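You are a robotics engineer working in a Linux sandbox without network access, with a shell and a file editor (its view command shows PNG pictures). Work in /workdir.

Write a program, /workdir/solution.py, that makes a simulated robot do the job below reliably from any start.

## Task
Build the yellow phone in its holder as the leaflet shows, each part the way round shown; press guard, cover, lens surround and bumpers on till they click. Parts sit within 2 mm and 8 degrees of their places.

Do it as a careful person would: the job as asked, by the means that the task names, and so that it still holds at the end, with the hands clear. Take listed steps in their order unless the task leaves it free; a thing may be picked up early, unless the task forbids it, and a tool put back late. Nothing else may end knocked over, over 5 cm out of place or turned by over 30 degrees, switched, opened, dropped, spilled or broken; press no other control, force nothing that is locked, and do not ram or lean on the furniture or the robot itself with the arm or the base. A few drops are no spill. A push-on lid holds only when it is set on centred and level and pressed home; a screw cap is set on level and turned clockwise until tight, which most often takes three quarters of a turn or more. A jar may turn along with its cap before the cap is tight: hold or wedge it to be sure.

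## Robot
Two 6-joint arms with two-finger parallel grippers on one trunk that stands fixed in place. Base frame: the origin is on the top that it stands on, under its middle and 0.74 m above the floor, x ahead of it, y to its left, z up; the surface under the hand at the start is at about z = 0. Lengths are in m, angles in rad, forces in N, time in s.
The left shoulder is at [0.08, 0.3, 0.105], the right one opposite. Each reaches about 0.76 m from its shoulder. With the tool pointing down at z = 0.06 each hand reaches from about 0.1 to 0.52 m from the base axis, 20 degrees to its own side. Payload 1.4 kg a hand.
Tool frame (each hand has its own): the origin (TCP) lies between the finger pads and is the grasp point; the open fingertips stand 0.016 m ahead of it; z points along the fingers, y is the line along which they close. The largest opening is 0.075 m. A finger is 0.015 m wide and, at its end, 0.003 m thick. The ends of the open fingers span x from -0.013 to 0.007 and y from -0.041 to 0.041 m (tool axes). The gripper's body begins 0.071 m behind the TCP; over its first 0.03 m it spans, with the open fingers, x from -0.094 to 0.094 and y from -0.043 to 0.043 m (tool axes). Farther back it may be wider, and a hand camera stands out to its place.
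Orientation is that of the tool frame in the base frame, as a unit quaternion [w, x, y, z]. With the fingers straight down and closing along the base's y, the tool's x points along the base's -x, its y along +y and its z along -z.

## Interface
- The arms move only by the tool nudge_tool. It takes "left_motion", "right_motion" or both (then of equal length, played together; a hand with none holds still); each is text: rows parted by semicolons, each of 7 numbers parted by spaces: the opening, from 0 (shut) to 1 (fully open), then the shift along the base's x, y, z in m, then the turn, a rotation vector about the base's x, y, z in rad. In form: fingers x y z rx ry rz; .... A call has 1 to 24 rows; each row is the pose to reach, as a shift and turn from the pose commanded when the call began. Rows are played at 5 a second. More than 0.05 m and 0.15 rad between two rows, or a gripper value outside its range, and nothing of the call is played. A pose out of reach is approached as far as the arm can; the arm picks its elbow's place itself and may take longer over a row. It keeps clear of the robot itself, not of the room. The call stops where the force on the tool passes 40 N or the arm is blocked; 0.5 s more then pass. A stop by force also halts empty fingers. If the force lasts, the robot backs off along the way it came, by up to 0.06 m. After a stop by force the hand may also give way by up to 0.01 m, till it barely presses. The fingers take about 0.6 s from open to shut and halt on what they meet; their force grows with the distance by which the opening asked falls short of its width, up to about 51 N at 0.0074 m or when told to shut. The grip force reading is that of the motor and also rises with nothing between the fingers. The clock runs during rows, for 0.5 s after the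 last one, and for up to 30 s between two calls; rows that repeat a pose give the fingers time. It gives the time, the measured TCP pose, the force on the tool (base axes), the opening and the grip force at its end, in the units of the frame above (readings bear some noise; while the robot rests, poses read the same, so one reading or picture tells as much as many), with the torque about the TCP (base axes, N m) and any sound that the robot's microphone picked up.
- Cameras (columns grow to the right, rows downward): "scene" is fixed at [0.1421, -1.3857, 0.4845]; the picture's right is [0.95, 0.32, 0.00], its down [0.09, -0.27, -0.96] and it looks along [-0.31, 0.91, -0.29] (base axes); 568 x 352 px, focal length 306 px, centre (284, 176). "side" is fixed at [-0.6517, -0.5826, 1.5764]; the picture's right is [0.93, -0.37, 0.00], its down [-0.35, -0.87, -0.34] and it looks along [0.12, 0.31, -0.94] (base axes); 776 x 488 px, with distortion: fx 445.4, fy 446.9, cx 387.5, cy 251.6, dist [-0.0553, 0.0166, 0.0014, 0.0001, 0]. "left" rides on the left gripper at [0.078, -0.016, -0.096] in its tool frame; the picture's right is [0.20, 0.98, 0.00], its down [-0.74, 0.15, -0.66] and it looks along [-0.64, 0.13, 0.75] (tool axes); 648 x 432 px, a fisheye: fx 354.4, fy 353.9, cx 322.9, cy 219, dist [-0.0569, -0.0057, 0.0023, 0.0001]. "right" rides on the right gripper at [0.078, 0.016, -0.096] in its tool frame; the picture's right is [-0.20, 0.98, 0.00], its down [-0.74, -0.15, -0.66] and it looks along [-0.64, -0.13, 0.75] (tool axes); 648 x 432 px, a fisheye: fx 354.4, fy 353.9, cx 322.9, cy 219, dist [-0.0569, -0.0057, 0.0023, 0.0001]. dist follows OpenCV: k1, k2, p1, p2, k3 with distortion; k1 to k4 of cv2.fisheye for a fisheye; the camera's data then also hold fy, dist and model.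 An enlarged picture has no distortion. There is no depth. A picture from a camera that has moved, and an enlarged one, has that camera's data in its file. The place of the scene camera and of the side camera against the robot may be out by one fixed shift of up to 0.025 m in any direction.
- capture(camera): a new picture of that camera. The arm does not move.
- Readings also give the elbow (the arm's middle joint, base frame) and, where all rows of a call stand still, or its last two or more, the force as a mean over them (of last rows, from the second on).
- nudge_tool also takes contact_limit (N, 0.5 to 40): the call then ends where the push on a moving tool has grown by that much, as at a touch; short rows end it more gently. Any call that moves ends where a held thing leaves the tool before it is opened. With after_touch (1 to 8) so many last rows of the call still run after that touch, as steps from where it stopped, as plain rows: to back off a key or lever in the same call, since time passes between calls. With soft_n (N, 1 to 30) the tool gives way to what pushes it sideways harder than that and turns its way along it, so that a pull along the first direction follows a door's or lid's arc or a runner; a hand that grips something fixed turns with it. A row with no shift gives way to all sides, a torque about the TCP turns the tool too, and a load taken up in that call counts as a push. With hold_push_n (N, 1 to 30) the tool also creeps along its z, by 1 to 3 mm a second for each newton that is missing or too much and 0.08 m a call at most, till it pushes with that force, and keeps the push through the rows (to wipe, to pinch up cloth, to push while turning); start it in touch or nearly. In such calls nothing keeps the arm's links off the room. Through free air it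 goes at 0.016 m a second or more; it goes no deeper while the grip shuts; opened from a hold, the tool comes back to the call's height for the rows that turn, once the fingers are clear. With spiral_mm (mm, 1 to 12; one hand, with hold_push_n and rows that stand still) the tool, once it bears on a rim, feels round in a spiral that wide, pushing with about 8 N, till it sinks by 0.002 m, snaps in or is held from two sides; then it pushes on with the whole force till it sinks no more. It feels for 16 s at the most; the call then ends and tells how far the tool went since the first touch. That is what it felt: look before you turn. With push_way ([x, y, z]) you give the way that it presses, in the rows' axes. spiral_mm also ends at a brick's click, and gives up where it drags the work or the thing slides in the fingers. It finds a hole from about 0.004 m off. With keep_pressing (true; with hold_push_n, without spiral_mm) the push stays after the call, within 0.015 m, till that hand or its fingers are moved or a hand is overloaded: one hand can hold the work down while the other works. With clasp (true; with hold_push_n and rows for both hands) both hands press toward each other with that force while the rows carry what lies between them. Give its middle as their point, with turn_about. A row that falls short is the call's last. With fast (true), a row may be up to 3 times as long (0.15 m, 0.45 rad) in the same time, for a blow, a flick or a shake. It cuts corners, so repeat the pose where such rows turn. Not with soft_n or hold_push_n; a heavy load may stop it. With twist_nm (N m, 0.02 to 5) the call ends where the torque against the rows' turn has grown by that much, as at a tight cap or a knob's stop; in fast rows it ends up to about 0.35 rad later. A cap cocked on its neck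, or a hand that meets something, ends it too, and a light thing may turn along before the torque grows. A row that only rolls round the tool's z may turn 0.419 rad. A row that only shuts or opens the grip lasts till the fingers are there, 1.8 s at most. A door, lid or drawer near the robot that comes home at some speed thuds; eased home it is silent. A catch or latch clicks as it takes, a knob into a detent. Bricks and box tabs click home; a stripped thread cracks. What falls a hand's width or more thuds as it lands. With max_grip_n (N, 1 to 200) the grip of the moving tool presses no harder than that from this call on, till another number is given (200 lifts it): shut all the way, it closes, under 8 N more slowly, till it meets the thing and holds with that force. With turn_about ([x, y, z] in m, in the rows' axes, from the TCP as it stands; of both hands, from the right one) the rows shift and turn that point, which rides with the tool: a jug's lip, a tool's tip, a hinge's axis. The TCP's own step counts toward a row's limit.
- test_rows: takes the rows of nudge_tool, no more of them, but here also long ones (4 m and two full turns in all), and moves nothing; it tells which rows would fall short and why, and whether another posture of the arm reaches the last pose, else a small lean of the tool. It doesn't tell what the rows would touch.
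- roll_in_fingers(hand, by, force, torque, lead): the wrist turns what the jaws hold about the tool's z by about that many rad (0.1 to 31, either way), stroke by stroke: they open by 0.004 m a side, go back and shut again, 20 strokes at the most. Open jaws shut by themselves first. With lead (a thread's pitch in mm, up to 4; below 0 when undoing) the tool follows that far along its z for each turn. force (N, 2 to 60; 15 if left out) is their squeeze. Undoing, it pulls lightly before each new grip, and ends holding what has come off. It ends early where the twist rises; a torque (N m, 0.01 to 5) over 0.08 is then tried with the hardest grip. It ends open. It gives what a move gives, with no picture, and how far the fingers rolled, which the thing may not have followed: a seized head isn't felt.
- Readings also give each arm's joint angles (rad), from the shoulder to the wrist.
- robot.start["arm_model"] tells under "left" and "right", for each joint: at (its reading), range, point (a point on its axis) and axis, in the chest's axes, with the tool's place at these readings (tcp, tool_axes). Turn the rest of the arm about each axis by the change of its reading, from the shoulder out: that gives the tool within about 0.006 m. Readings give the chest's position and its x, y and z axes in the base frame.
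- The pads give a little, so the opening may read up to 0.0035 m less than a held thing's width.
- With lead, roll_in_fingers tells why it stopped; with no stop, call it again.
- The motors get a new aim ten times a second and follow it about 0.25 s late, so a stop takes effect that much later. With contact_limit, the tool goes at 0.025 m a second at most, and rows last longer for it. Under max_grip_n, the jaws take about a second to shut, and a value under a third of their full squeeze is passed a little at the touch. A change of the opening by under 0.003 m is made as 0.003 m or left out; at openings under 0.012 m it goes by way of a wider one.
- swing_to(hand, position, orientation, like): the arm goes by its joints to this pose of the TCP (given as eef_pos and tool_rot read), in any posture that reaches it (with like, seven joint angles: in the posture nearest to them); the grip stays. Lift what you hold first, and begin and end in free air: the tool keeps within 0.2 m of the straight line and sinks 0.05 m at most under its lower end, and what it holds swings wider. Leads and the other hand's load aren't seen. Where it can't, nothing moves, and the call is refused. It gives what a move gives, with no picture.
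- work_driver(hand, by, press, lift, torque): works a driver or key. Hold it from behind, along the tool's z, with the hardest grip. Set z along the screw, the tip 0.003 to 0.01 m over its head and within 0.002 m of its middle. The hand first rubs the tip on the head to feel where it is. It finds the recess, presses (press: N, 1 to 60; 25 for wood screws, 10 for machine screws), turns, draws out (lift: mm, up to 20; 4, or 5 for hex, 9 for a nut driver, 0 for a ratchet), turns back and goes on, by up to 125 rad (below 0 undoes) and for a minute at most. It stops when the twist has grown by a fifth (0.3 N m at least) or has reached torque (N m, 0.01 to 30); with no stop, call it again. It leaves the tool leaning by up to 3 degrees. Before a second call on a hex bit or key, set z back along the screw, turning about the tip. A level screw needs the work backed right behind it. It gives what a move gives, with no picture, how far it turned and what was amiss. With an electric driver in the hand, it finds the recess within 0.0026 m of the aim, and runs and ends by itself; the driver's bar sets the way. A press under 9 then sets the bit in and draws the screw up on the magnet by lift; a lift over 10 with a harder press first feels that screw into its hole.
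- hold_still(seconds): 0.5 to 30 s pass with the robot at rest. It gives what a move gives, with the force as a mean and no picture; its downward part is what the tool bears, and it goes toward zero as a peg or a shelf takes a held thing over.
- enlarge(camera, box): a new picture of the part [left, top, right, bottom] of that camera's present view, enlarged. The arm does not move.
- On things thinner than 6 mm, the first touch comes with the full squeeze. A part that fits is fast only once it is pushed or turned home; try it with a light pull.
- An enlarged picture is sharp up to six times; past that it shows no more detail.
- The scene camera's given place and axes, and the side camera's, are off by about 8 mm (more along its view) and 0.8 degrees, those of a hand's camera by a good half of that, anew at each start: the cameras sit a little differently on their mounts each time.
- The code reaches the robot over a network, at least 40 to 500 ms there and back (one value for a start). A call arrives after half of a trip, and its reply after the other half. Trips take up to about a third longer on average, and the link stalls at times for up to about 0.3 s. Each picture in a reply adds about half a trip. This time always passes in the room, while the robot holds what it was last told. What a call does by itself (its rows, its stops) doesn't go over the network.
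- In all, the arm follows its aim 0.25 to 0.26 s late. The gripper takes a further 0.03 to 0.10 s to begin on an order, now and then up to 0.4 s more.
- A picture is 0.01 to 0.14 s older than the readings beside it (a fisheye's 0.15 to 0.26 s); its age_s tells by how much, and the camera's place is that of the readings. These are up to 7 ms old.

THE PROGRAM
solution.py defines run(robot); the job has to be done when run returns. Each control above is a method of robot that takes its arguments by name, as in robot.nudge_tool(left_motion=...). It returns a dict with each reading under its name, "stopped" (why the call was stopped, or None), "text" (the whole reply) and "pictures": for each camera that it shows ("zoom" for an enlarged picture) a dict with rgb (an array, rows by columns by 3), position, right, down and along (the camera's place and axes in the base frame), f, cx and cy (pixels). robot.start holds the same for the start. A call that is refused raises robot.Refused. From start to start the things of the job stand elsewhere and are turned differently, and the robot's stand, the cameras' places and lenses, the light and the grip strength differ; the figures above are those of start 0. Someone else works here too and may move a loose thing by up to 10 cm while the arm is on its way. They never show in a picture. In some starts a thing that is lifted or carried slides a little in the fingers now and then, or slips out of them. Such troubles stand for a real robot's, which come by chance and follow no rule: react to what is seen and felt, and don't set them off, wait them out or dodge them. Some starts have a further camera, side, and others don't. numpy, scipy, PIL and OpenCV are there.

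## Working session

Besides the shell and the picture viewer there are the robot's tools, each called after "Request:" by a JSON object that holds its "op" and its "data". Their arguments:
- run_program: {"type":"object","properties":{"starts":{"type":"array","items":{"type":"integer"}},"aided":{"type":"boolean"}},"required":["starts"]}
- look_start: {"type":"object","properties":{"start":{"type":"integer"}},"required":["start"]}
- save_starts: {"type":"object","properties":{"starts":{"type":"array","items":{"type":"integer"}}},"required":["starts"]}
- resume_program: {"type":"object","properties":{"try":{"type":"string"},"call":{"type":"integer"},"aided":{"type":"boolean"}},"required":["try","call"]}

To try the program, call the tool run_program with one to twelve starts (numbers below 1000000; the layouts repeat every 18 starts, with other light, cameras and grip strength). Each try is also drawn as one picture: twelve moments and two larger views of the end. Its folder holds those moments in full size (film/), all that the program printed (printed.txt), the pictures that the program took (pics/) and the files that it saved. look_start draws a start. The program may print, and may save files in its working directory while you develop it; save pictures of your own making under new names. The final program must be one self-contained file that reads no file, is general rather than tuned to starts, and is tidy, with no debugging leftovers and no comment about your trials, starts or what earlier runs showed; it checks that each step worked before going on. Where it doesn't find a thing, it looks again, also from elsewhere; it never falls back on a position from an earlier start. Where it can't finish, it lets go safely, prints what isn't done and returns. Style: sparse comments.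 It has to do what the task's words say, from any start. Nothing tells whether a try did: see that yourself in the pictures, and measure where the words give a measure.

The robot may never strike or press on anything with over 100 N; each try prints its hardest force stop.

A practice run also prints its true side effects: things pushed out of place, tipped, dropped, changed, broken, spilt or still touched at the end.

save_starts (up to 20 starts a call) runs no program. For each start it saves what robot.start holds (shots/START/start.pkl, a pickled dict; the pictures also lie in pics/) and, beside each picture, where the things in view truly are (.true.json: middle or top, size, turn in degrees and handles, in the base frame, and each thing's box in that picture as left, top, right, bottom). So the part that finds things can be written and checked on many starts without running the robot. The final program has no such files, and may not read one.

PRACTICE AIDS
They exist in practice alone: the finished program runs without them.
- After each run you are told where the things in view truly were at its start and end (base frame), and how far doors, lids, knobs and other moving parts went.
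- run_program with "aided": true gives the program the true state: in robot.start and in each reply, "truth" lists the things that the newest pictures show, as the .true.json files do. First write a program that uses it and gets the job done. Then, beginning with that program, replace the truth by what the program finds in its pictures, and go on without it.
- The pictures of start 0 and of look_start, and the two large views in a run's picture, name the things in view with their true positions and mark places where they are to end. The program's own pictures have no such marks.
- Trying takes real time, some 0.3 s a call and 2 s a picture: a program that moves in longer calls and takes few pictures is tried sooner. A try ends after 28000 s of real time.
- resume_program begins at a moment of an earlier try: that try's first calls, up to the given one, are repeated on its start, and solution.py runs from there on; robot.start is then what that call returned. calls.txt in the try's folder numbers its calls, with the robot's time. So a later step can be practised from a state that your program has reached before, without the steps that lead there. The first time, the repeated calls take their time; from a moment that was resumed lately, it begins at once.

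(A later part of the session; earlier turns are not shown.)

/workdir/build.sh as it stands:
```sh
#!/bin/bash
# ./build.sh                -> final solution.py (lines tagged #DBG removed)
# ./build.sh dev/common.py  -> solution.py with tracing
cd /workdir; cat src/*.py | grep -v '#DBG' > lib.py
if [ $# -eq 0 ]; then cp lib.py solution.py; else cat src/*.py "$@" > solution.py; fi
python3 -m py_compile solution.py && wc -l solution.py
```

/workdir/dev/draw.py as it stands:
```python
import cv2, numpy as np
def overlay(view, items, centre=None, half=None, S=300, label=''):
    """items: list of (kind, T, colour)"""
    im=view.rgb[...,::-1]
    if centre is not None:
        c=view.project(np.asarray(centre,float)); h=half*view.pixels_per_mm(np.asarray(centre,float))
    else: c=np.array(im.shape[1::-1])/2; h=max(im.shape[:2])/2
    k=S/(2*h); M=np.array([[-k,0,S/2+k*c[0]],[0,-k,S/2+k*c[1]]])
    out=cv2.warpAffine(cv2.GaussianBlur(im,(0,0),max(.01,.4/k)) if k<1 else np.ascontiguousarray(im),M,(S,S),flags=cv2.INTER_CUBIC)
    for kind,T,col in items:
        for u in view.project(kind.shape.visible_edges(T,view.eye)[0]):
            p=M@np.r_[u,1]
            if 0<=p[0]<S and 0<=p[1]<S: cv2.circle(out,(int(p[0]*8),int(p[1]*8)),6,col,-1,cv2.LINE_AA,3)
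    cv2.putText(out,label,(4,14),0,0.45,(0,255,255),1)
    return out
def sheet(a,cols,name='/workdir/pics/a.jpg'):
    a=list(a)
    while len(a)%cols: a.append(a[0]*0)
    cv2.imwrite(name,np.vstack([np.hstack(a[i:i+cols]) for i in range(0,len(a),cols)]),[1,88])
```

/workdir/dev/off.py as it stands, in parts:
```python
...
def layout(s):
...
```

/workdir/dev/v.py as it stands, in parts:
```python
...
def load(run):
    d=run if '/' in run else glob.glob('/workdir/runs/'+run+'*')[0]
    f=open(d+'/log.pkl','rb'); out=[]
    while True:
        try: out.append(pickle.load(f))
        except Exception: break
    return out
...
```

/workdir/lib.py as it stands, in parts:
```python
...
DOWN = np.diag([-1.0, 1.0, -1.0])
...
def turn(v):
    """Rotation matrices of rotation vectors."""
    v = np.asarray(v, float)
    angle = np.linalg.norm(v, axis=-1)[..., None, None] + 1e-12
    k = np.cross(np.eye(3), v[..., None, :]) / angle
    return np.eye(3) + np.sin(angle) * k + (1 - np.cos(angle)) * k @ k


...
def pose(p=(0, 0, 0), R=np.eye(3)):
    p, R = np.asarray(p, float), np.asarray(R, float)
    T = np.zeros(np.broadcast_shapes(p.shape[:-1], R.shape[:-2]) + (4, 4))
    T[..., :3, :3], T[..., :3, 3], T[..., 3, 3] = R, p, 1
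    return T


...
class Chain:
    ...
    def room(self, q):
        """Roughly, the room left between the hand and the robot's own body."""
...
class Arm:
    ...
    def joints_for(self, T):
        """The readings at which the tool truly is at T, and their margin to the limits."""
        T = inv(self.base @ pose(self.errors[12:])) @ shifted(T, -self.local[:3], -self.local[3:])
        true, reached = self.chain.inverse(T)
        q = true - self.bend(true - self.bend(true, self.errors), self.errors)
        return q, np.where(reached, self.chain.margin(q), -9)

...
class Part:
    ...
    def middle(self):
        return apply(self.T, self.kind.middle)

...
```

```bash
cd /workdir && sed -n 105,123p runs/033_start115/trace.txt | cut -c1-200; sed -n 135,150p runs/033_start115/trace.txt | cut -c1-330; tail -3 runs/033_start115/trace.txt | cut -c1-400; ls runs/033_start115; python3 - <<'E'
import pickle,numpy as np
s=pickle.load(open('/workdir/shots/115/start.pkl','rb'))
m=s['arm_model']['right']
for k in m: print(k,np.array(m[k]).round(3).tolist())
E
grep -n "" runs/033_start115/calls.txt | sed -n 95,104p | cut -c1-200
```

```text
  [pic 21 tile]
leaflet [211.38  52.  ]
  adopt cover [110.1   0.1  18.5] t0 y0 w8659 sh0.80 su0.95
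  adopt battery [  95.  -139.9   12.8] t0 y-0 w3263 sh0.62 su0.90
  adopt guard [ 80.2 204.7  17.8] t0 y-0 w2520 sh0.79 su0.98
  adopt logic board [ 80.1 135.   17.5] t0 y-0 w1312 sh0.63 su0.65
  adopt lens surround [  95.3 -214.7   17.7] t0 y180 w690 sh0.48 su0.89
  adopt port board [  -4.9 -170.    18. ] t0 y-0 w503 sh0.59 su0.72
  adopt loudspeaker [  40.8 -192.1   12.5] t0 y38 w466 sh0.65 su0.68
  adopt earpiece [-140.    81.1   11.7] t0 y53 w360 sh0.64 su0.90
  adopt vibration motor [-79.1 -17.8  11.7] t0 y-9 w327 sh0.41 su0.83
  adopt blue camera [136.9 119.   12.9] t0 y-9 w283 sh0.65 su0.73
  adopt large camera [86.8 96.  12.7] t0 y81 w281 sh0.53 su0.64
  adopt bumper [ -58.1 -329.8    3. ] t180 y-0 w276 sh0.70 su1.00
  adopt bumper [-163.4 -168.1    3. ] t0 y12 w251 sh0.56 su0.84
  adopt bumper [ -58.3 -202.7   12. ] t0 y-9 w220 sh0.56 su0.76
  adopt bumper [ -42.6 -160.6   12. ] t0 y-17 w214 sh0.45 su0.79
  adopt selfie camera [64.1  1.1 12. ] t0 y81 w192 sh0.63 su0.69
.144 r 16  [-146.7 -446.5  150.4] off [-41.8 -42.1   0.3] [  1.7   1.8 -19.2] F [-0.3 -0.2 -0.3] op 75.0 BROKEN ['right hand out of reach, approached as far as the arm can: row 14 (row 14: joint 4 at 
.154 r 1  [-183.1 -492.3  143.2] off [-5.7 -2.8  7.1] [ 0.6  0.7 -2.2] F [ 0.7 -0.3 -0.5] op 75.0 BROKEN ['right hand out of reach, approached as far as the arm can: row 1 (row 1: joint 4 at its end (1 is at the shoulder); short by 0.008 m and 0.035 rad)']
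.155 r 1  [-183.9 -493.1  143. ] off [-4.9 -2.1  7.3] [ 0.6  0.7 -1.7] F [-0.9  0.4 -0.1] op 75.0 BROKEN ['right hand out of reach, approached as far as the arm can: row 1 (row 1: joint 4 at its end (1 is at the shoulder); short by 0.01 m and 0.035 rad)']
.156 r 1  [-184.4 -493.5  143. ] off [-4.5 -1.7  7.3] [ 0.6  0.7 -1.6] F [-0.3  0.1 -0.7] op 75.0 BROKEN ['right hand out of reach, approached as far as the arm can: row 1 (row 1: joint 4 at its end (1 is at the shoulder); short by 0.009 m and 0.035 rad)']
.156 r 1  [-185.  -494.6  143.3] off [-3.9 -0.9  7.1] [ 0.3  1.  -1. ] F [ 0.  -0.4  0.1] op 75.0 BROKEN ['right hand out of reach, approached as far as the arm can: row 1 (row 1: joint 4 at its end (1 is at the shoulder); short by 0.008 m and 0.035 rad)']
.157 r 1  [-185.  -494.6  143.3] off [-3.9 -0.9  7.1] [ 0.3  1.  -1. ] F [ 0.1 -0.3  0.5] op 75.0 BROKEN ['right hand out of reach, approached as far as the arm can: row 1 (row 1: joint 4 at its end (1 is at the shoulder); short by 0.008 m and 0.017 rad)']
.158 r 1  [-185.5 -494.9  142.8] off [-3.5 -0.6  7.5] [ 0.3  0.7 -0.9] F [ 2.2 -0.4  1.5] op 75.0 BROKEN ['right hand out of reach, approached as far as the arm can: row 1 (row 1: joint 4 at its end (1 is at the shoulder); short by 0.008 m and 0.017 rad)']
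.159 r 1  [-185.4 -494.7  142.8] off [-3.6 -0.8  7.5] [ 0.2  0.6 -0.9] F [ 0.4 -1.2  0.3] op 75.0 BROKEN ['right hand out of reach, approached as far as the arm can: row 1 (row 1: joint 4 at its end (1 is at the shoulder); short by 0.008 m and 0.017 rad)']
.160 r 1  [-185.4 -494.7  142.8] off [-3.6 -0.8  7.5] [ 0.2  0.6 -0.9] F [-0.2 -0.9  0.6] op 75.0 BROKEN ['right hand out of reach, approached as far as the arm can: row 1 (row 1: joint 4 at its end (1 is at the shoulder); short by 0.007 m and 0.017 rad)']
.160 r 1  [-186.2 -495.8  142.8] off [-2.8  0.1  7.5] [ 0.2  0.7 -0.5] F [0.4 0.4 0.3] op 75.0 BROKEN ['right hand out of reach, approached as far as the arm can: row 1 (row 1: joint 4 at its end (1 is at the shoulder); short by 0.007 m and 0.017 rad)']
.161 r 1  [-186.2 -495.7  142.8] off [-2.8  0.   7.5] [ 0.2  0.7 -0.5] F [ 0.5  0.5 -0.6] op 75.0 BROKEN ['right hand out of reach, approached as far as the arm can: row 1 (row 1: joint 4 at its end (1 is at the shoulder); short by 0.008 m and 0.017 rad)']
.162 r 1  [-186.7 -496.1  142.8] off [-2.3  0.4  7.5] [ 0.2  0.7 -0.4] F [ 0.5  0.3 -0.4] op 75.0 BROKEN ['right hand out of reach, approached as far as the arm can: row 1 (row 1: joint 4 at its end (1 is at the shoulder); short by 0.009 m and 0.017 rad)']
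.163 r 1  [-186.7 -496.1  142.8] off [-2.3  0.4  7.5] [ 0.2  0.7 -0.4] F [0.9 0.1 0.4] op 75.0 BROKEN ['right hand out of reach, approached as far as the arm can: row 1 (row 1: joint 4 at its end (1 is at the shoulder); short by 0.007 m and 0.017 rad)']
.163 r 1  [-186.7 -496.1  142.8] off [-2.3  0.4  7.5] [ 0.2  0.6 -0.4] F [ 0.5 -0.6 -0.3] op 75.0 BROKEN ['right hand out of reach, approached as far as the arm can: row 1 (row 1: joint 4 at its end (1 is at the shoulder); short by 0.009 m and 0.017 rad)']
.164 r 1  [-186.7 -496.1  142.8] off [-2.3  0.4  7.5] [ 0.2  0.6 -0.4] F [-0.1  0.4 -0.5] op 75.0 BROKEN ['right hand out of reach, approached as far as the arm can: row 1 (row 1: joint 4 at its end (1 is at the shoulder); short by 0.008 m and 0.017 rad)']
.165 r 1  [-187.1 -496.7  142.7] off [-1.9  1.   7.5] [ 0.5  0.5 -0.6] F [ 0.2 -0.1  1.5] op 75.0 BROKEN ['right hand out of reach, approached as far as the arm can: row 1 (row 1: joint 4 at its end (1 is at the shoulder); short by 0.008 m and 0.017 rad)']
.166 r 1  [-187.  -496.6  142.7] off [-1.9  0.9  7.5] [ 0.5  0.5 -0.2] F [-0.6  0.5 -0.7] op 75.0 BROKEN ['right hand out of reach, approached as far as the arm can: row 1 (row 1: joint 4 at its end (1 is at the shoulder); short by 0.008 m and 0.017 rad)']
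.1750 r 1  [-177.1 -497.6  145.1] off [-11.8   2.3   5.4] [ 0.9  1.2 -1.4] F [1.1 0.5 0.2] op 75.0 BROKEN ['right hand out of reach, approached as far as the arm can: row 1 (row 1: joint 4 at its end (1 is at the shoulder); short by 0.012 m and 0.035 rad)']
.1751 r 1  [-178.8 -497.1  144. ] off [-10.1   1.8   6.5] [ 0.9  1.2 -1.5] F [ 0.1 -1.  -0.7] op 75.0 BROKEN ['right hand out of reach, approached as far as the arm can: row 1 (row 1: joint 4 at its end (1 is at the shoulder); short by 0.012 m and 0.035 rad)']
END real 1022 s, cpu 104 s, 362 MB
calls.txt
film
film.png
log.pkl
pics
printed.txt
solution.py
trace.txt
at [0.006, 0.456, 0.0, 1.257, 1.445, 1.565, -0.007]
range [[-2.583, 3.019], [-1.536, 2.059], [0.0, 0.0], [0.035, 3.054], [-1.536, 1.536], [0.035, 3.107], [-2.059, 2.059]]
point [[0.06, -0.3, -0.041], [0.08, -0.3, 0.0], [0.08, -0.3, 0.0], [0.196, -0.299, 0.237], [0.447, -0.298, 0.262], [0.485, -0.298, 0.187], [0.445, -0.298, 0.153]]
axis [[0.0, 0.0, 1.0], [-0.006, 1.0, 0.0], [0.0, 0.0, 0.0], [-0.006, 1.0, 0.0], [-0.006, 1.0, 0.0], [-1.0, -0.006, 0.016], [-0.016, 0.005, -1.0]]
95:95 110.9 s enlarge
96:96 144.3 s nudge_tool
97:97 145.2 s nudge_tool
98:98 146.0 s nudge_tool
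99:99 146.8 s nudge_tool
100:100 147.6 s nudge_tool
101:101 148.6 s nudge_tool
102:102 149.4 s nudge_tool
103:103 150.1 s nudge_tool
104:104 150.9 s nudge_toolTraceback (most recent call last):
  File "<stdin>", line 4, in <module>
numpy._core._exceptions._UFuncOutputCastingError: Cannot cast ufunc 'multiply' output from dtype('float64') to dtype('bool') with casting rule 'same_kind'
```

```bash
cd /workdir && ./build.sh >/dev/null; cat > /tmp/t1.py <<'E'
import sys; sys.path[:0]=['/workdir','/workdir/dev']
from off import *
bench,arms,F=layout(7)
for a in arms:
  for x,y,z,lean in ((240,420,150,0),(240,420,120,0),(260,440,110,0),(240,420,150,0.25),(260,440,130,0.25),(260,440,130,0.35)):
    T=a.base@pose((x,y*a.out,z),turn(Z*0.6*a.out)@turn(-Y*lean)@DOWN)
    q,m=a.joints_for(T); print(a.side,x,y,z,lean,q,m.round(2),a.chain.room(q).round())
E
python3 /tmp/t1.py; grep -n "rig\|BROKEN" runs/033_start115/trace.txt | head -30 | cut -c1-150 | tail -12
```

```text
left 240 420 150 0 [-0.59 -0.03  1.69  1.48  1.57  0.01] 0.05 55.0
left 240 420 120 0 [-0.59 -0.04  1.82  1.36  1.57  0.01] 0.17 50.0
left 260 440 110 0 [-0.61  0.06  1.76  1.33  1.57 -0.01] 0.21 78.0
left 240 420 150 0.25 [-0.59 -0.28  1.88  1.28  1.57  0.01] 0.25 28.0
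left 260 440 130 0.25 [-0.61 -0.18  1.89  1.18  1.57 -0.01] 0.35 55.0
left 260 440 130 0.35 [-0.61 -0.28  1.98  1.09  1.57 -0.01] 0.44 48.0
right 240 420 150 0 [-0.59 -0.03  1.69  1.48  1.57  0.01] 0.05 55.0
right 240 420 120 0 [-0.59 -0.04  1.82  1.36  1.57  0.01] 0.17 50.0
right 260 440 110 0 [-0.61  0.06  1.76  1.32  1.57 -0.01] 0.21 78.0
right 240 420 150 0.25 [-0.59 -0.28  1.88  1.28  1.57  0.01] 0.25 28.0
right 260 440 130 0.25 [-0.61 -0.18  1.89  1.18  1.57 -0.01] 0.35 55.0
right 260 440 130 0.35 [-0.61 -0.28  1.98  1.09  1.57 -0.01] 0.44 48.0
92:  rig 0.64 488 [-0.36  2.76  1.63] [ 0.4  -0.06 -0.18] sd [0.23 0.41 0.64]
96:  rig 0.53 31 [0.   2.84 1.63] [ 0.32 -0.11  0.14] sd [3.   1.26 2.15]
100:  rig 0.87 102 [-0.71  0.58 -1.21] [-0.04  0.2  -0.05] sd [1.2  1.3  1.61]
104:  rig 0.60 472 [-1.05  0.85 -2.7 ] [-0.74  0.25 -0.01] sd [0.49 0.38 0.92]
123:.144 r 16  [-146.7 -446.5  150.4] off [-41.8 -42.1   0.3] [  1.7   1.8 -19.2] F [-0.3 -0.2 -0.3] op 75.0 BROKEN ['right hand out of reach, approac
124:.145 r 3  [-159.8 -465.1  147.1] off [-28.6 -26.    3.4] [  1.2   1.3 -12.6] F [-0.2  0.   0.9] op 75.0 BROKEN ['right hand out of reach, approach
125:.146 r 2  [-167.2 -473.8  146.5] off [-21.3 -18.5   4. ] [ 1.   1.2 -9.8] F [ 1.3 -0.5  0.3] op 75.0 BROKEN ['right hand out of reach, approached 
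126:.147 r 2  [-171.8 -479.8  145.7] off [-16.7 -13.4   4.8] [ 0.9  1.1 -7.3] F [-0.1  0.3 -0.1] op 75.0 BROKEN ['right hand out of reach, approached 
127:.148 r 2  [-175.1 -483.7  144.7] off [-13.5 -10.1   5.7] [ 0.6  0.9 -6.1] F [0.  0.5 0.3] op 75.0 BROKEN ['right hand out of reach, approached as 
128:.149 r 1  [-176.5 -485.2  144.8] off [-12.2  -8.8   5.6] [ 0.6  0.9 -5.2] F [-0.1  0.1  0.1] op 75.0 BROKEN ['right hand out of reach, approached 
129:.149 r 1  [-178.  -486.3  143.8] off [-10.7  -7.9   6.5] [ 0.5  0.8 -4.6] F [0.6 0.4 0.6] op 75.0 BROKEN ['right hand out of reach, approached as 
130:.150 r 1  [-179.5 -488.2  143.8] off [-9.2 -6.3  6.6] [ 0.6  0.9 -3.7] F [ 0.2 -0.2 -0.6] op 75.0 BROKEN ['right hand out of reach, approached as 
```

```bash
cd /workdir && python3 dev/p.py 033_start112 x; grep -n "Refused\|steps farther" runs/033_start112/*.txt | cut -c1-300; tail -32 runs/033_start112/trace.txt | cut -c1-260
```

```text
## 033_start112
1503 batter r f c4.6 t8/8 w55 g g g g h-0.8 m4.0 m0.6 m0.9 m1.0 BROKEN m3.3 down12.4/4.7/2.7 BROKEN !!slipped L(0.4 1.1 -0.1 t1 y-0) P0:0.3
1874 surrou r f c1.5 t16/15 w34 g h-1.2 SLIDE2.0/9 m0.9 BROKEN 1955 END real 1465 s, cpu 126 s, 358 MB
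runs/033_start112/printed.txt:2:Gave up: row 1 steps farther than a row can; nothing moved. Not built in: lens surround, bumper, bumper, bumper, bumper
  miss [-0.66 -0.73 -0.13]
.1912 r 2 {'max_grip_n': 18} [  93.9 -213.3   15.7] off [0.9 1.6 2.1] [ 0.4 -0.2 -0. ] F [ 0.1 -0.2 -0.4] op 32.7  
.1913 r 2  [  93.9 -213.3   15.8] off [0.9 1.6 2. ] [ 0.4 -0.2 -0. ] F [-0.6  0.8  0.1] op 32.7  
  held 32.7 33.9
.1914 r 2  [  92.3 -214.3   19.1] off [1.8 0.9 4.8] [ 0.2 -0.5  0.1] F [ 0.5 -0.8 -0.5] op 32.7  
.1916 r 2  [  91.2 -214.9   37.6] off [1.8 0.6 4.5] [ 0.4 -0.2 -0.1] F [-2.3 -0.8 -0.4] op 32.7  
.1919 r 11  [ 0.5 56.7 42.4] off [-0.5  1.2 -0.4] [ 0.  -0.1 -0.1] F [-3.  -3.7 -1.2] op 32.7  
.1920 r 2  [ 0.6 57.6 34.7] off [-0.6  0.3 -2.4] [-0.  -0.2 -0.3] F [-0.9  0.9 -0.4] op 32.7  
  rig 0.98 141 [ 0.39 -1.41 -1.25] [-0.17 -0.09  0.05] sd [0.11 0.42 0.21]
  slide lens surround [ 1.  57.2 36.3] t9 y0 w31 sh-0.01 su0.38 [-0.01  1.59  1.28] [-9.12  0.04 -0.06]
  in hand lens surround [ 0.9 57.2 36.3] t9 y0 w22 sh-0.02 su0.37 [-0.01  0.04  0.02] [-0.02  0.05  0.07]
  [pic 151 in hand]
  miss [-0.91  0.03 -2.38] [ 9.3  -0.19 -0.18]
.1920 r 16  [ 1.  56.2 33.5] off [-0.4  0.3 -3.9] [ 9.3 -0.4  0. ] F [-0.9  0.9 -0.4] op 32.7 BROKEN 
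.1922 r 1  [ 1.2 55.5 41.4] off [-0.3  0.7  0.7] [ 0.2 -0.1  0.1] F [-0.9 -1.5 -1.2] op 32.7  
.1924 r 6  [-79.6 -77.9  39.6] off [-0.4  1.2  2.5] [ 0.4 -0.2  0. ] F [2.1 2.2 0.8] op 32.7  
.1926 r 3  [-79.6 -76.9  22.7] off [-0.3  0.3  0.2] [ 0.1 -0.   0.1] F [-0.2  0.1 -0.3] op 32.7  
  rig 0.75 279 [ 0.94 -0.32 -0.55] [-0.4   0.    0.21] sd [0.06 0.08 0.1 ]
  slide lens surround [-78.7 -76.4  24.8] t8 y0 w51 sh0.25 su0.29 [ 0.07 -0.03 -0.13] [ 1.76  0.11 -0.08]
  in hand lens surround [-78.7 -76.4  24.9] t10 y0 w38 sh0.25 su0.21 [ 0.12 -0.01  0.04] [ 0.01 -0.05 -0.08]
  [pic 152 in hand]
.1931 r 16  [-80.6 -77.1  11.1] off [0.7 0.5 1.4] [ 0.4  0.1 -0. ] F [1.5 1.5 0.6] op 32.7  
.1935 r 16  [-79.3 -77.2  11.8] off [-0.7  0.6  0.6] [ 0.  -0.2 -0.1] F [ 0.8 -0.5 -0.4] op 32.7  
.1939 r 16  [-80.8 -75.8  13.3] off [ 0.9 -0.8 -0.9] [-0.1 -0.1  0.1] F [0.4 0.8 0.6] op 32.7  
.1943 r 16  [-80.1 -77.6  11.2] off [0.2 1.1 1.3] [ 0.1 -0.2  0.3] F [-0.9  0.   0.4] op 32.7  
.1945 r 4  [-80.1 -76.5  10.8] off [ 0.1 -0.1 -1.5] [0.2 0.  0.1] F [-1.2 -1.   1.8] op 32.7  
.1946 r 2 {'max_grip_n': 200} [-79.2 -76.4  11. ] off [-0.8 -0.2 -1.7] [-0.1  0.   0.2] F [ 0.  -1.  -0.1] op 37.0  
.1947 r 2  [-79.2 -76.4  10.9] off [-0.8 -0.2 -1.6] [-0.1  0.   0.2] F [ 0.5 -0.1 -0.1] op 37.0  
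.1949 r 6  [-79.6 -76.4  21.7] off [ 0.5 -0.   3.2] [ 0.4 -0.2 -0.2] F [-0.2 -0.6 -1.9] op 37.0  
.1951 r 3  [-78.5 -74.8  77.1] off [-0.8 -1.6  2.9] [ 0.1 -0.1  0.1] F [ 0.3 -1.  -1.6] op 37.0  
.1955 r 18  [ -58.9 -468.4  149.6] off [ 0.4 -0.8  0.4] [-0.2 -0.4 -0.3] F [-1.7  1.6 -2.3] op 74.9  
END real 1465 s, cpu 126 s, 358 MB
```

```bash
cd /workdir && python3 dev/v.py 033_start112 3 520 150:30 151:30 152:30 150:30:r 151:30:r 152:30:r; grep -n -B3 -A40 "===== battery" runs/033_start112/trace.txt | sed -n 45,60p | cut -c1-200; grep -n -B14 -A3 "slipped" runs/033_start112/trace.txt | cut -c1-260
```

```text
1084-.1661 r 16  [ 0.  -8.5 32.8] off [ 0.1 -0.9  0. ] [-0.1  0.2 -0. ] F [-0.1  1.4 -0.5] op 53.8  
1085-.1665 r 16  [-0.4 -9.  32. ] off [ 0.6 -0.4  0.9] [ 0.   0.1 -0. ] F [-0.7  0.2 -0.4] op 53.8  
1086-  rig 0.97 239 [-0.3   0.3  -0.15] [-0.01 -0.01  0.07] sd [0.06 0.06 0.11]
1087-  in hand battery [-0.8 -9.8 28.4] t0 y0 w1609 sh0.19 su0.90 [0.13 0.09 0.16] [-0.04 -0.02 -0.06]
1088-  [pic 133 in hand]
1089-  miss [ 0.76 -0.72  1.08] [-0.02  0.05 -0.14]
1090-.1667 r 4  [ 0.3 -9.6 26.5] off [-0.2  0.1 -1.3] [-0.1  0.1 -0. ] F [ 0.   0.5 -0.8] op 53.8  
1091-.1669 r 16  [ -1.6 -11.7  27.5] off [ 1.7  2.2 -2.3] [-0.1  0.3 -0.3] F [-0.9 -2.1 -0.8] op 33.0 BROKEN ['stopped in row 4 (right hand): the held thing left the tool; the commanded pose is now the measured one']
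1092-  rig 0.99 201 [-0.21 -0.65  0.03] [-0.04 -0.01 -0.28] sd [0.05 0.07 0.11]
1093-  in hand battery [ -2.  -13.2  24.5] t0 y-0 w-166 sh0.05 su0.56 [-0.15  0.19 -0.18] [ 0.07 -0.14  0.03]
1094-  [pic 134 in hand]
1095-  miss [ 1.98  2.63 -2.73] [-0.17  0.38  0.03]
1096-  down 12.4/4.7/2.7
1097-.1674 r 16  [ -0.3 -10.2  30.9] off [0.5 0.5 1.7] [-0.   0.3  0. ] F [ 0.5  0.1 -0.4] op 0.3 BROKEN 
1098:!!! slipped
1099-.1675 r 2 {'max_grip_n': 200} [ -0.3 -10.2  30.9] off [0.5 0.5 1.7] [-0.   0.3  0. ] F [ 0.5  1.4 -0.3] op 0.3  
1100-.1677 r 2  [ -0.2 -12.   37.3] off [-0.2  1.7  4.7] [ 0.3 -0.2  0.2] F [-0.8 -0.7 -1.1] op 0.3  
1101-.1678 r 1  [ -0.1 -12.1  40.9] off [-0.1  0.2  1.2] [ 0.1 -0.2 -0.1] F [-1.  -0.2 -1.5] op 0.3  
```

View /workdir/pics/a.jpg

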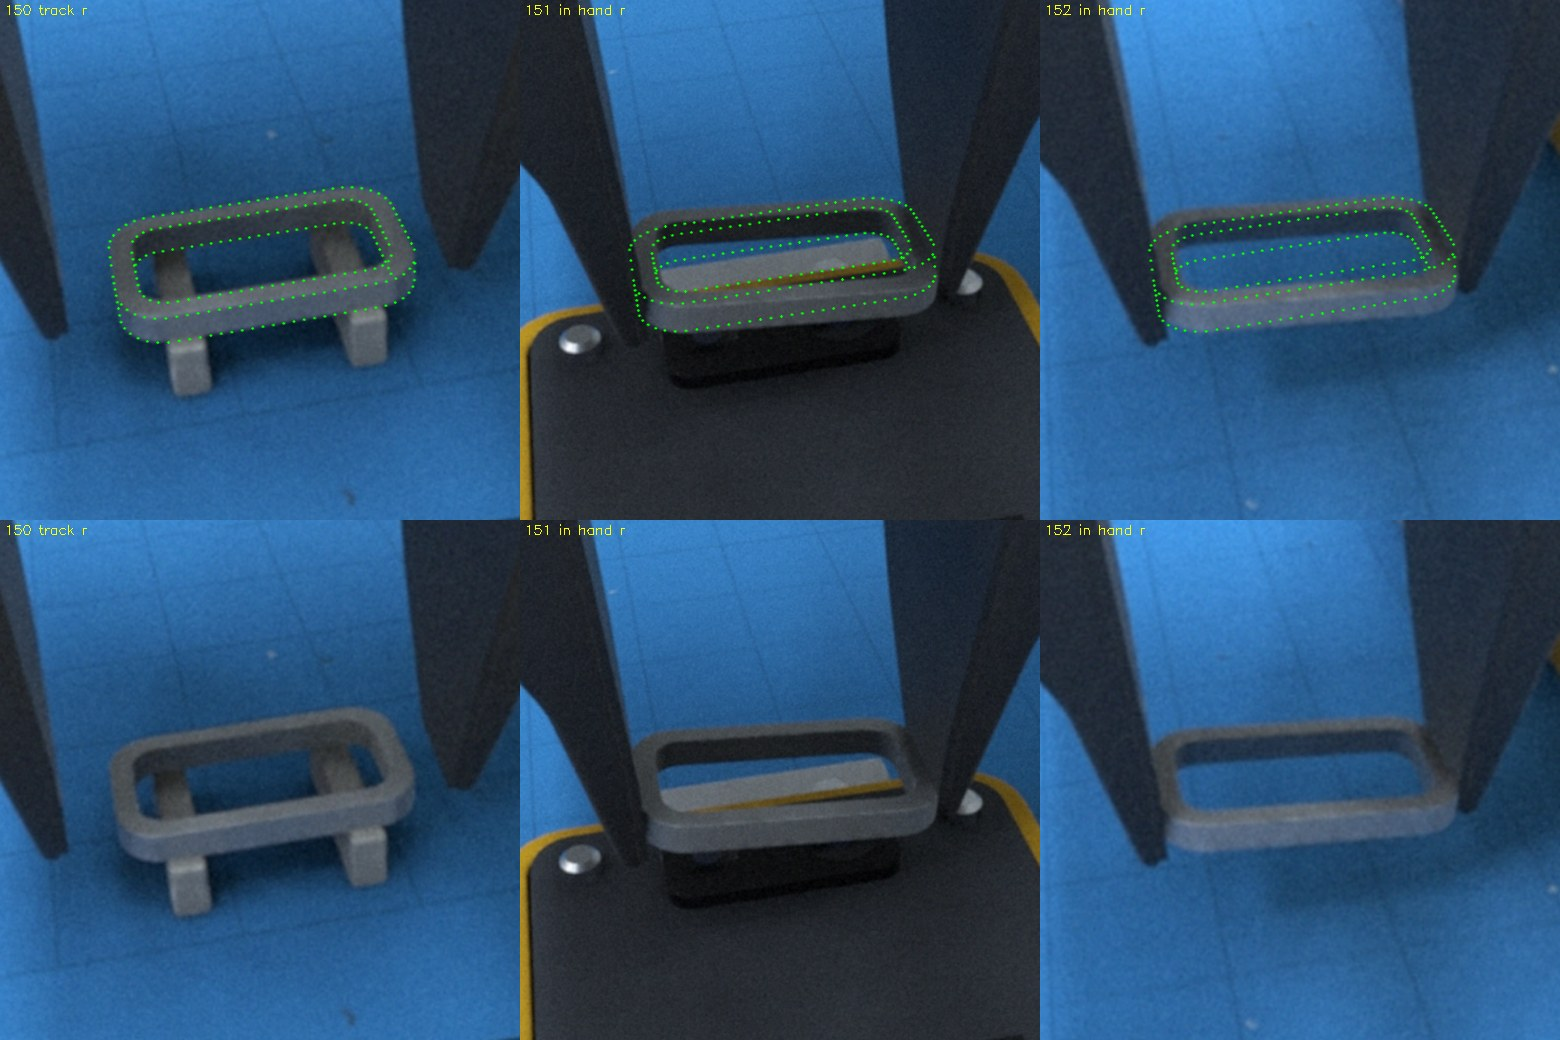

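```bash
cd /workdir && python3 dev/p.py 033_start108 x; grep -n -B6 -A50 "slipped" runs/033_start108/trace.txt | cut -c1-200 | grep -v "^[0-9]*-\.\|rig" | head -60; python3 dev/p.py 033_start118 x;  grep -n -B6 -A70 "slipped" runs/033_start118/trace.txt | cut -c1-200 | grep -v "^[0-9]*-\.\|rig" | head -50
```

```text
## 033_start108
1790 cover r f c4.5 t16/16 w59 g g h-0.8 BROKEN !!slipped s*282 4006 END real 2566 s, cpu 234 s, 364 MB
1272-  held 58.6 59.4
1276:!!! slipped
1280-  inspect cover [ 0.7  2.  30. ] t3 y2 w-10744 sh-0.50 su0.20
1281-  [pic 156 inspect]
1285-  [pic 157 search]
1289-  [pic 158 search]
1293-  [pic 159 search]
1297-  [pic 160 search]
1302-  [pic 161 search]
1306-  [pic 162 search]
1311-  [pic 163 search]
1316-  [pic 164 search]
1321-  [pic 165 search]
1326-  [pic 166 search]
## 033_start118
691 earpie l f c5.6 t0/0 w10 g h-1.0 SLIDE0.9/3 m1.7 m0.4 m0.3 down12.4/8.1/0.3 d7.3 L(0.3 -0.2 -0.3 t1 y0) P0:-0.0 sss
1040 loudsp r f c4.2 t0/0 w16 g h-0.8 m1.7 m0.2 m0.6 down10.5/5.5/0.0 BROKEN !!slipped s*266 2730 END real 1840 s, cpu 197 s, 379 MB
734-  in hand loudspeaker [ 18.6 -53.1  22.4] t0 y180 w93 sh-0.05 su0.61 [-0.44 -0.05 -0.13] [ 0.02  0.11 -0.12]
735-  [pic 96 in hand]
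736-  miss [ 0.3  -0.54 -0.05] [-0.41 -0.16  0.06]
737-  down 10.5/5.5/0.0
739:!!! slipped
745-  inspect loudspeaker [ 17.2 -54.5  20.6] t4 y-1 w43 sh-0.19 su0.58
746-  [pic 97 inspect]
750-  inspect loudspeaker [ 18.8 -53.6  16.7] t0 y0 w98 sh-0.05 su0.66
751-  [pic 98 inspect]
755-  inspect loudspeaker [ 19.  -53.5  16.7] t0 y0 w87 sh-0.17 su0.63
756-  [pic 99 inspect]
760-  [pic 100 search]
764-  [pic 101 search]
768-  [pic 102 search]
772-  [pic 103 search]
776-  [pic 104 search]
780-  [pic 105 search]
784-  [pic 106 search]
788-  [pic 107 search]
792-  [pic 108 search]
796-  [pic 109 search]
801-  [pic 110 search]
805-  [pic 111 search]
```

```bash
cd /workdir && python3 dev/v.py 033_start118 3 500 97:25 98:25 99:25 97:25:r 98:25:r 99:25:r && cp pics/a.jpg pics/b.jpg && python3 dev/v.py 033_start108 3 560 156 157::r 158::r; sed -n 1270,1280p runs/033_start108/trace.txt | cut -c1-260
```

```text
.1817 r 2 {'max_grip_n': 18} [109.9  -0.4  18. ] off [ 0.5  0.3 -1.1] [-0.2 -0.2  0.1] F [-2.  -0.8  0.1] op 58.6  
.1818 r 2  [109.9  -0.4  18. ] off [ 0.5  0.3 -1.1] [-0.2 -0.2  0.1] F [-1.  -1.4 -0.6] op 58.6  
  held 58.6 59.4
.1820 r 3  [109.3  -0.5  27.2] off [ 0.7  0.1 -1.2] [ 0. -0. -0.] F [-1.  -0.3 -0.2] op 58.6  
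.1821 r 2  [109.9  -1.8  43.7] off [-0.5  1.3 -1.7] [-0.2  0.1  0.2] F [-6.6 -3.8 -1.8] op 58.6  
.1824 r 4  [ 1.7 -1.3 40.8] off [-1.8  0.9  1.2] [-0.1 -0.1  0. ] F [-0.2 -0.8  0.1] op 29.2 BROKEN ['stopped in row 4 (right hand): the held thing left the tool; the commanded pose is now the measured one']
!!! slipped
.1826 r 7  [-4.9 -7.6 80.8] off [-1.4 -0.7 -0.7] [-0.2  0.2 -0.2] F [-1.2 -1.8  0.2] op 75.0  
.1827 r 2  [-4.9 -7.6 80.9] off [-1.4 -0.7 -0.8] [-0.2  0.2 -0.2] F [ 0.  -1.6 -0.3] op 75.0  
  rig 0.50 207 [ 0.39 -1.02 -0.19] [-0.19 -0.13 -0.25] sd [0.18 0.22 0.23]
  inspect cover [ 0.7  2.  30. ] t3 y2 w-10744 sh-0.50 su0.20
```

View /workdir/pics/b.jpg

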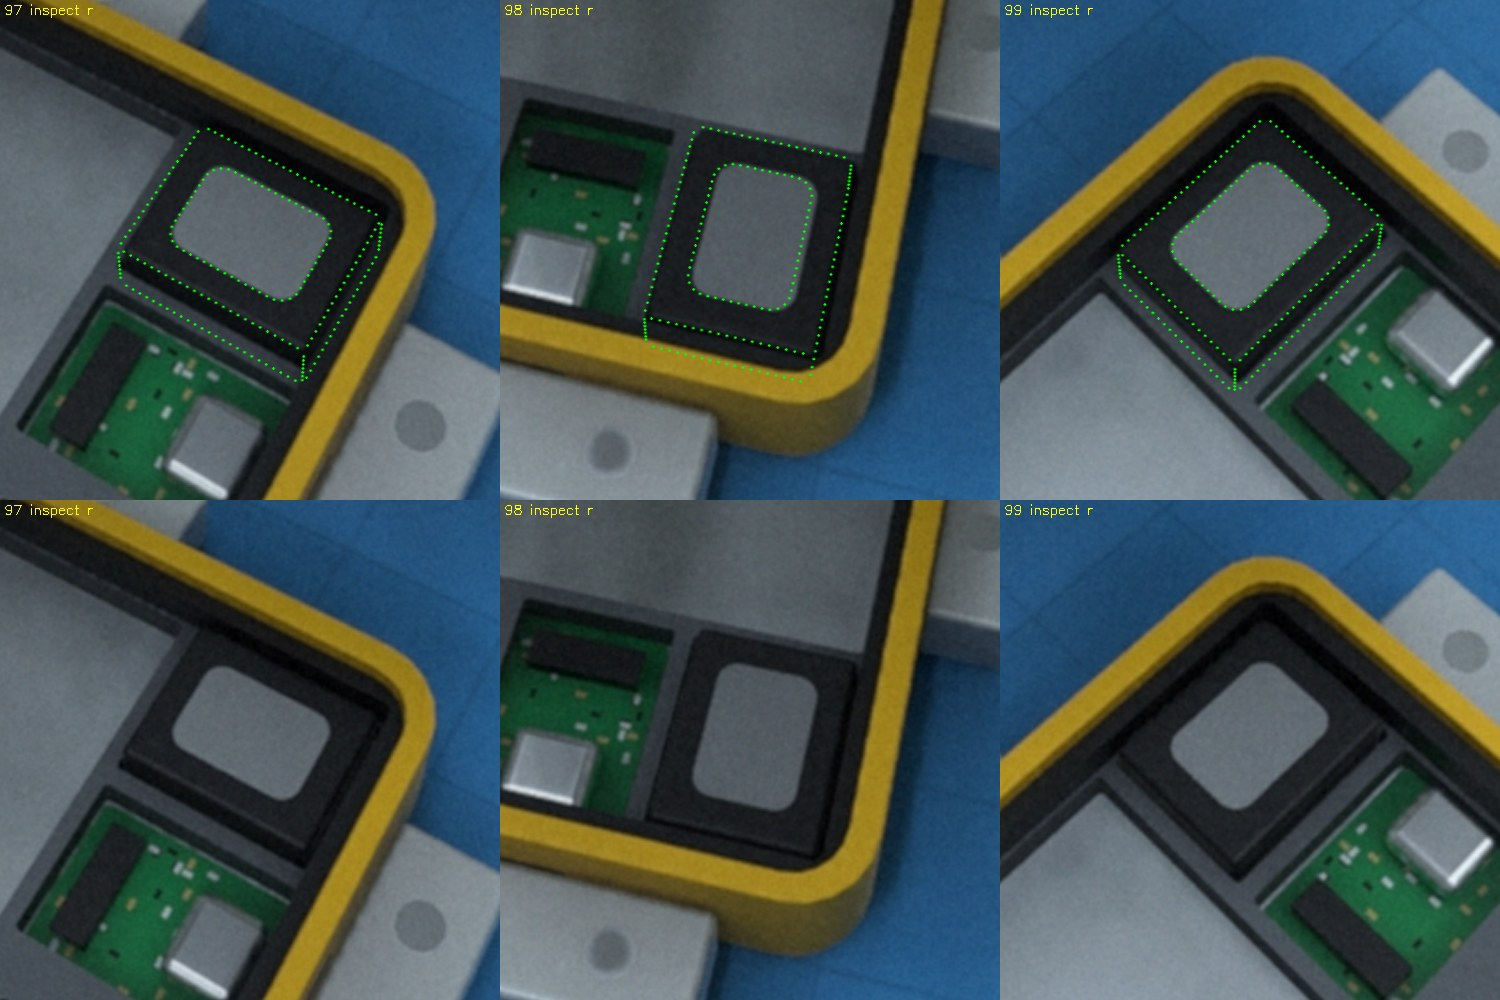

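View /workdir/pics/a.jpg

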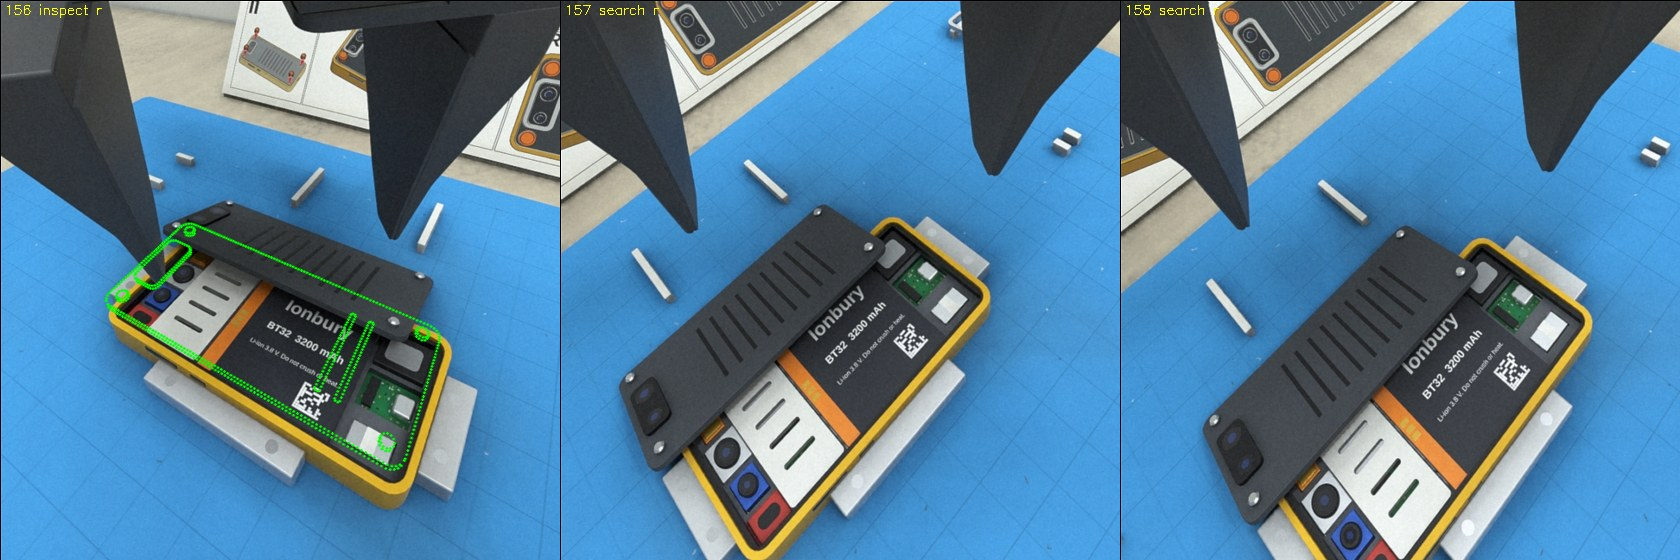

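```bash
cd /workdir && python3 dev/p.py 033_start125 x; grep -n "adopt\|inspect \|!!!" runs/033_start125/trace.txt | cut -c1-120 | sed -n '1,17p;28,60p'; python3 - <<'E'
import sys; sys.path[:0]=['/workdir','/workdir/dev']
from off import *
for s in (17,1):
    b,a,F=layout(s); print(s,F)
    for p in b.parts:
        if p.kind.chunky: print('  ',p.kind.name,p.middle.round(),(p.middle+F).round(),p.tilt)
E
```

```text
## 033_start125
656 selfie l f c4.5 t0/0 w10 g g h-0.8 BROKEN !!slipped
710 selfie l f c4.8 t0/0 w10 g h-1.1 BROKEN !!slipped
1014 loudsp r f c5.6 t8/8 w16 g h-0.5 m3.4 m1.2 down10.5/7.5/-1.5 m0.7 down10.5/7.5/-1.4 m0.7 down10.5/7.5/-0.3 m0.6 down10.5/7.5/-0.1 m0.8 down10.5/7.6/1.2 m0.4 down10.5/7.5/-1.7 d6.7 L(0.6 -0.4 0.2 t2 y0) P0:-0.8 s*120 B*20R s*96 2489 END real 1885 s, cpu 311 s, 363 MB
111:  adopt cover [110.1   0.   18.5] t0 y0 w8449 sh0.80 su0.96
112:  adopt battery [ 134.  -150.8   12.7] t0 y-5 w3256 sh0.64 su0.82
113:  adopt guard [ 80.1 205.3  17.7] t0 y0 w2513 sh0.78 su0.98
114:  adopt logic board [ 79.8 135.   17.5] t0 y0 w944 sh0.65 su0.75
115:  adopt lens surround [  95.4 -214.6   17.6] t0 y180 w830 sh0.52 su0.85
116:  adopt port board [  -5.  -169.9   18. ] t0 y-0 w532 sh0.59 su0.73
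117:  adopt large camera [133.1 102.1  12.7] t0 y61 w499 sh0.57 su0.88
118:  adopt loudspeaker [  43.9 -180.9   12.5] t0 y118 w487 sh0.51 su0.80
119:  adopt earpiece [-158.7  -18.8    2.7] t0 y151 w447 sh0.68 su0.91
120:  adopt blue camera [ 83.9 279.4   3.9] t0 y-11 w435 sh0.60 su0.91
121:  adopt vibration motor [-181.8  141.4    2.7] t0 y124 w313 sh0.68 su0.82
122:  adopt bumper [-163.8   83.1    3. ] t0 y-11 w251 sh0.69 su0.79
123:  adopt bumper [-181. -304.    3.] t180 y6 w269 sh0.67 su0.99
124:  adopt bumper [-115.1 -264.5    3. ] t180 y9 w267 sh0.72 su0.98
125:  adopt bumper [-161.  -224.8    3. ] t0 y3 w231 sh0.71 su0.74
126:  adopt selfie camera [144.1 229.9  12. ] t0 y87 w224 sh0.69 su0.74
131:  inspect logic board [ 80.1 135.3  17.5] t0 y-0 w1912 sh0.60 su0.83
766:  inspect loudspeaker [  43.7 -180.9   12.5] t0 y119 w480 sh0.74 su0.65
771:  inspect loudspeaker [  44.1 -180.8   12.4] t0 y119 w565 sh0.74 su0.70
881:  inspect vibration motor [-182.5  141.     3.3] t11 y123 w-9 sh-0.11 su0.66
983:  adopt vibration motor [174.3 -99.8   8. ] t56 y58 w63 sh0.11 su0.82
987:  inspect vibration motor [173.1 -92.6   3.8] t33 y0 w84 sh0.00 su1.00
992:  inspect vibration motor [172.6 -92.9   3.9] t147 y0 w2 sh-0.54 su0.60
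997:  inspect vibration motor [173.5 -95.6   7.3] t67 y61 w-10 sh-0.06 su0.13
1105:  adopt vibration motor [326.4 227.    2.7] t0 y13 w-38 sh0.23 su0.35
1109:  inspect vibration motor [330.2 230.6   2.2] t0 y13 w-120 sh-0.52 su0.00
1216:  adopt vibration motor [-34.1 254.1   8.1] t127 y-16 w53 sh0.11 su0.79
1221:  inspect vibration motor [-30.7 255.3   7.8] t128 y-18 w-19 sh-0.10 su0.06
1418:  adopt vibration motor [-180.1  143.2    8. ] t90 y33 w-40 sh0.19 su0.29
1423:  inspect vibration motor [-182.5  142.     6.9] t140 y-57 w40 sh-0.00 su0.58
1428:  inspect vibration motor [-181.7  141.4    2.6] t0 y127 w64 sh0.55 su0.56
1453:  inspect vibration motor [-182.1  141.3    2.6] t0 y128 w32 sh-0.06 su0.57
1556:  adopt vibration motor [ 173.1 -163.3    8.4] t113 y69 w134 sh0.14 su0.83
1560:  inspect vibration motor [ 160.2 -168.3   22.7] t132 y-5 w-11 sh-0.07 su0.30
1778:  adopt vibration motor [-182.   141.     2.7] t0 y124 w51 sh0.32 su0.63
1783:  inspect vibration motor [-180.1  144.2    7.8] t124 y95 w41 sh0.14 su0.51
1788:  inspect vibration motor [-181.5  141.3    2.6] t0 y127 w97 sh0.57 su0.61
1793:  inspect vibration motor [-182.2  141.4    2.6] t0 y125 w40 sh-0.10 su0.59
17 [370.  90.   0.]
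   blue camera [ 84. 279.   4.] [454. 369.   4.] 0
   selfie camera [144. 230.  12.] [514. 320.  12.] 0
   loudspeaker [  44. -181.   13.] [414. -91.  13.] 0
   bumper [-115. -265.    3.] [ 255. -175.    3.] 0
1 [270.  40.   0.]
   large camera [130. 292.   4.] [400. 332.   4.] 0
   blue camera [  2. 106.  13.] [272. 146.  13.] 0
   selfie camera [ 12. 247.  12.] [282. 287.  12.] 0
   loudspeaker [  10. -132.   13.] [280. -92.  13.] 0
```

```bash
cd /workdir && sed -n '878,884p;1420,1430p;1450,1455p;1780,1795p' runs/033_start125/trace.txt | grep -a "pic\|rig" | cut -c1-120; python3 - <<'E'
import sys; sys.path[:0]=['/workdir','/workdir/dev']
from h import *
L=load('033_start125')
print([i for i,e in enumerate(L) if e['tag']=='inspect' and e['parts'] and e['parts'][0][0].startswith('vib')])
E
```

```text
  rig 1.00 43 [ 1.11 -0.88  0.37] [-0.08 -0.07  0.12] sd [0.55 0.59 1.11]
  [pic 110 inspect]
  rig 0.96 57 [ 1.24 -0.83  0.48] [-0.08 -0.1   0.16] sd [0.49 0.62 0.92]
  [pic 236 inspect]
  rig 0.91 76 [ 0.17 -0.35  0.62] [-0.04 -0.06  0.02] sd [0.47 0.6  0.96]
  [pic 237 inspect]
  rig 0.99 74 [ 1.54 -0.72  0.33] [-0.01 -0.04  0.21] sd [0.44 0.45 0.8 ]
  [pic 238 inspect]
  rig 1.00 41 [ 1.11 -0.8   0.25] [-0.05 -0.07  0.06] sd [0.59 0.6  1.15]
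  [pic 312 inspect]
  rig 0.91 57 [-0.07 -0.17  0.25] [ 0.01 -0.07 -0.05] sd [0.65 0.68 1.35]
  [pic 313 inspect]
  rig 0.95 51 [ 1.73 -0.84  0.28] [ 0.01 -0.04  0.23] sd [0.38 0.48 1.1 ]
  [pic 314 inspect]
[110, 135, 136, 137, 162, 187, 236, 237, 238, 263, 312, 313, 314]
```

```bash
cd /workdir && python3 dev/v.py 033_start125 4 400 110:18 236:18 237:18 238:18 110:18:r 236:18:r 237:18:r 238:18:r
```

```text
(no output)
```

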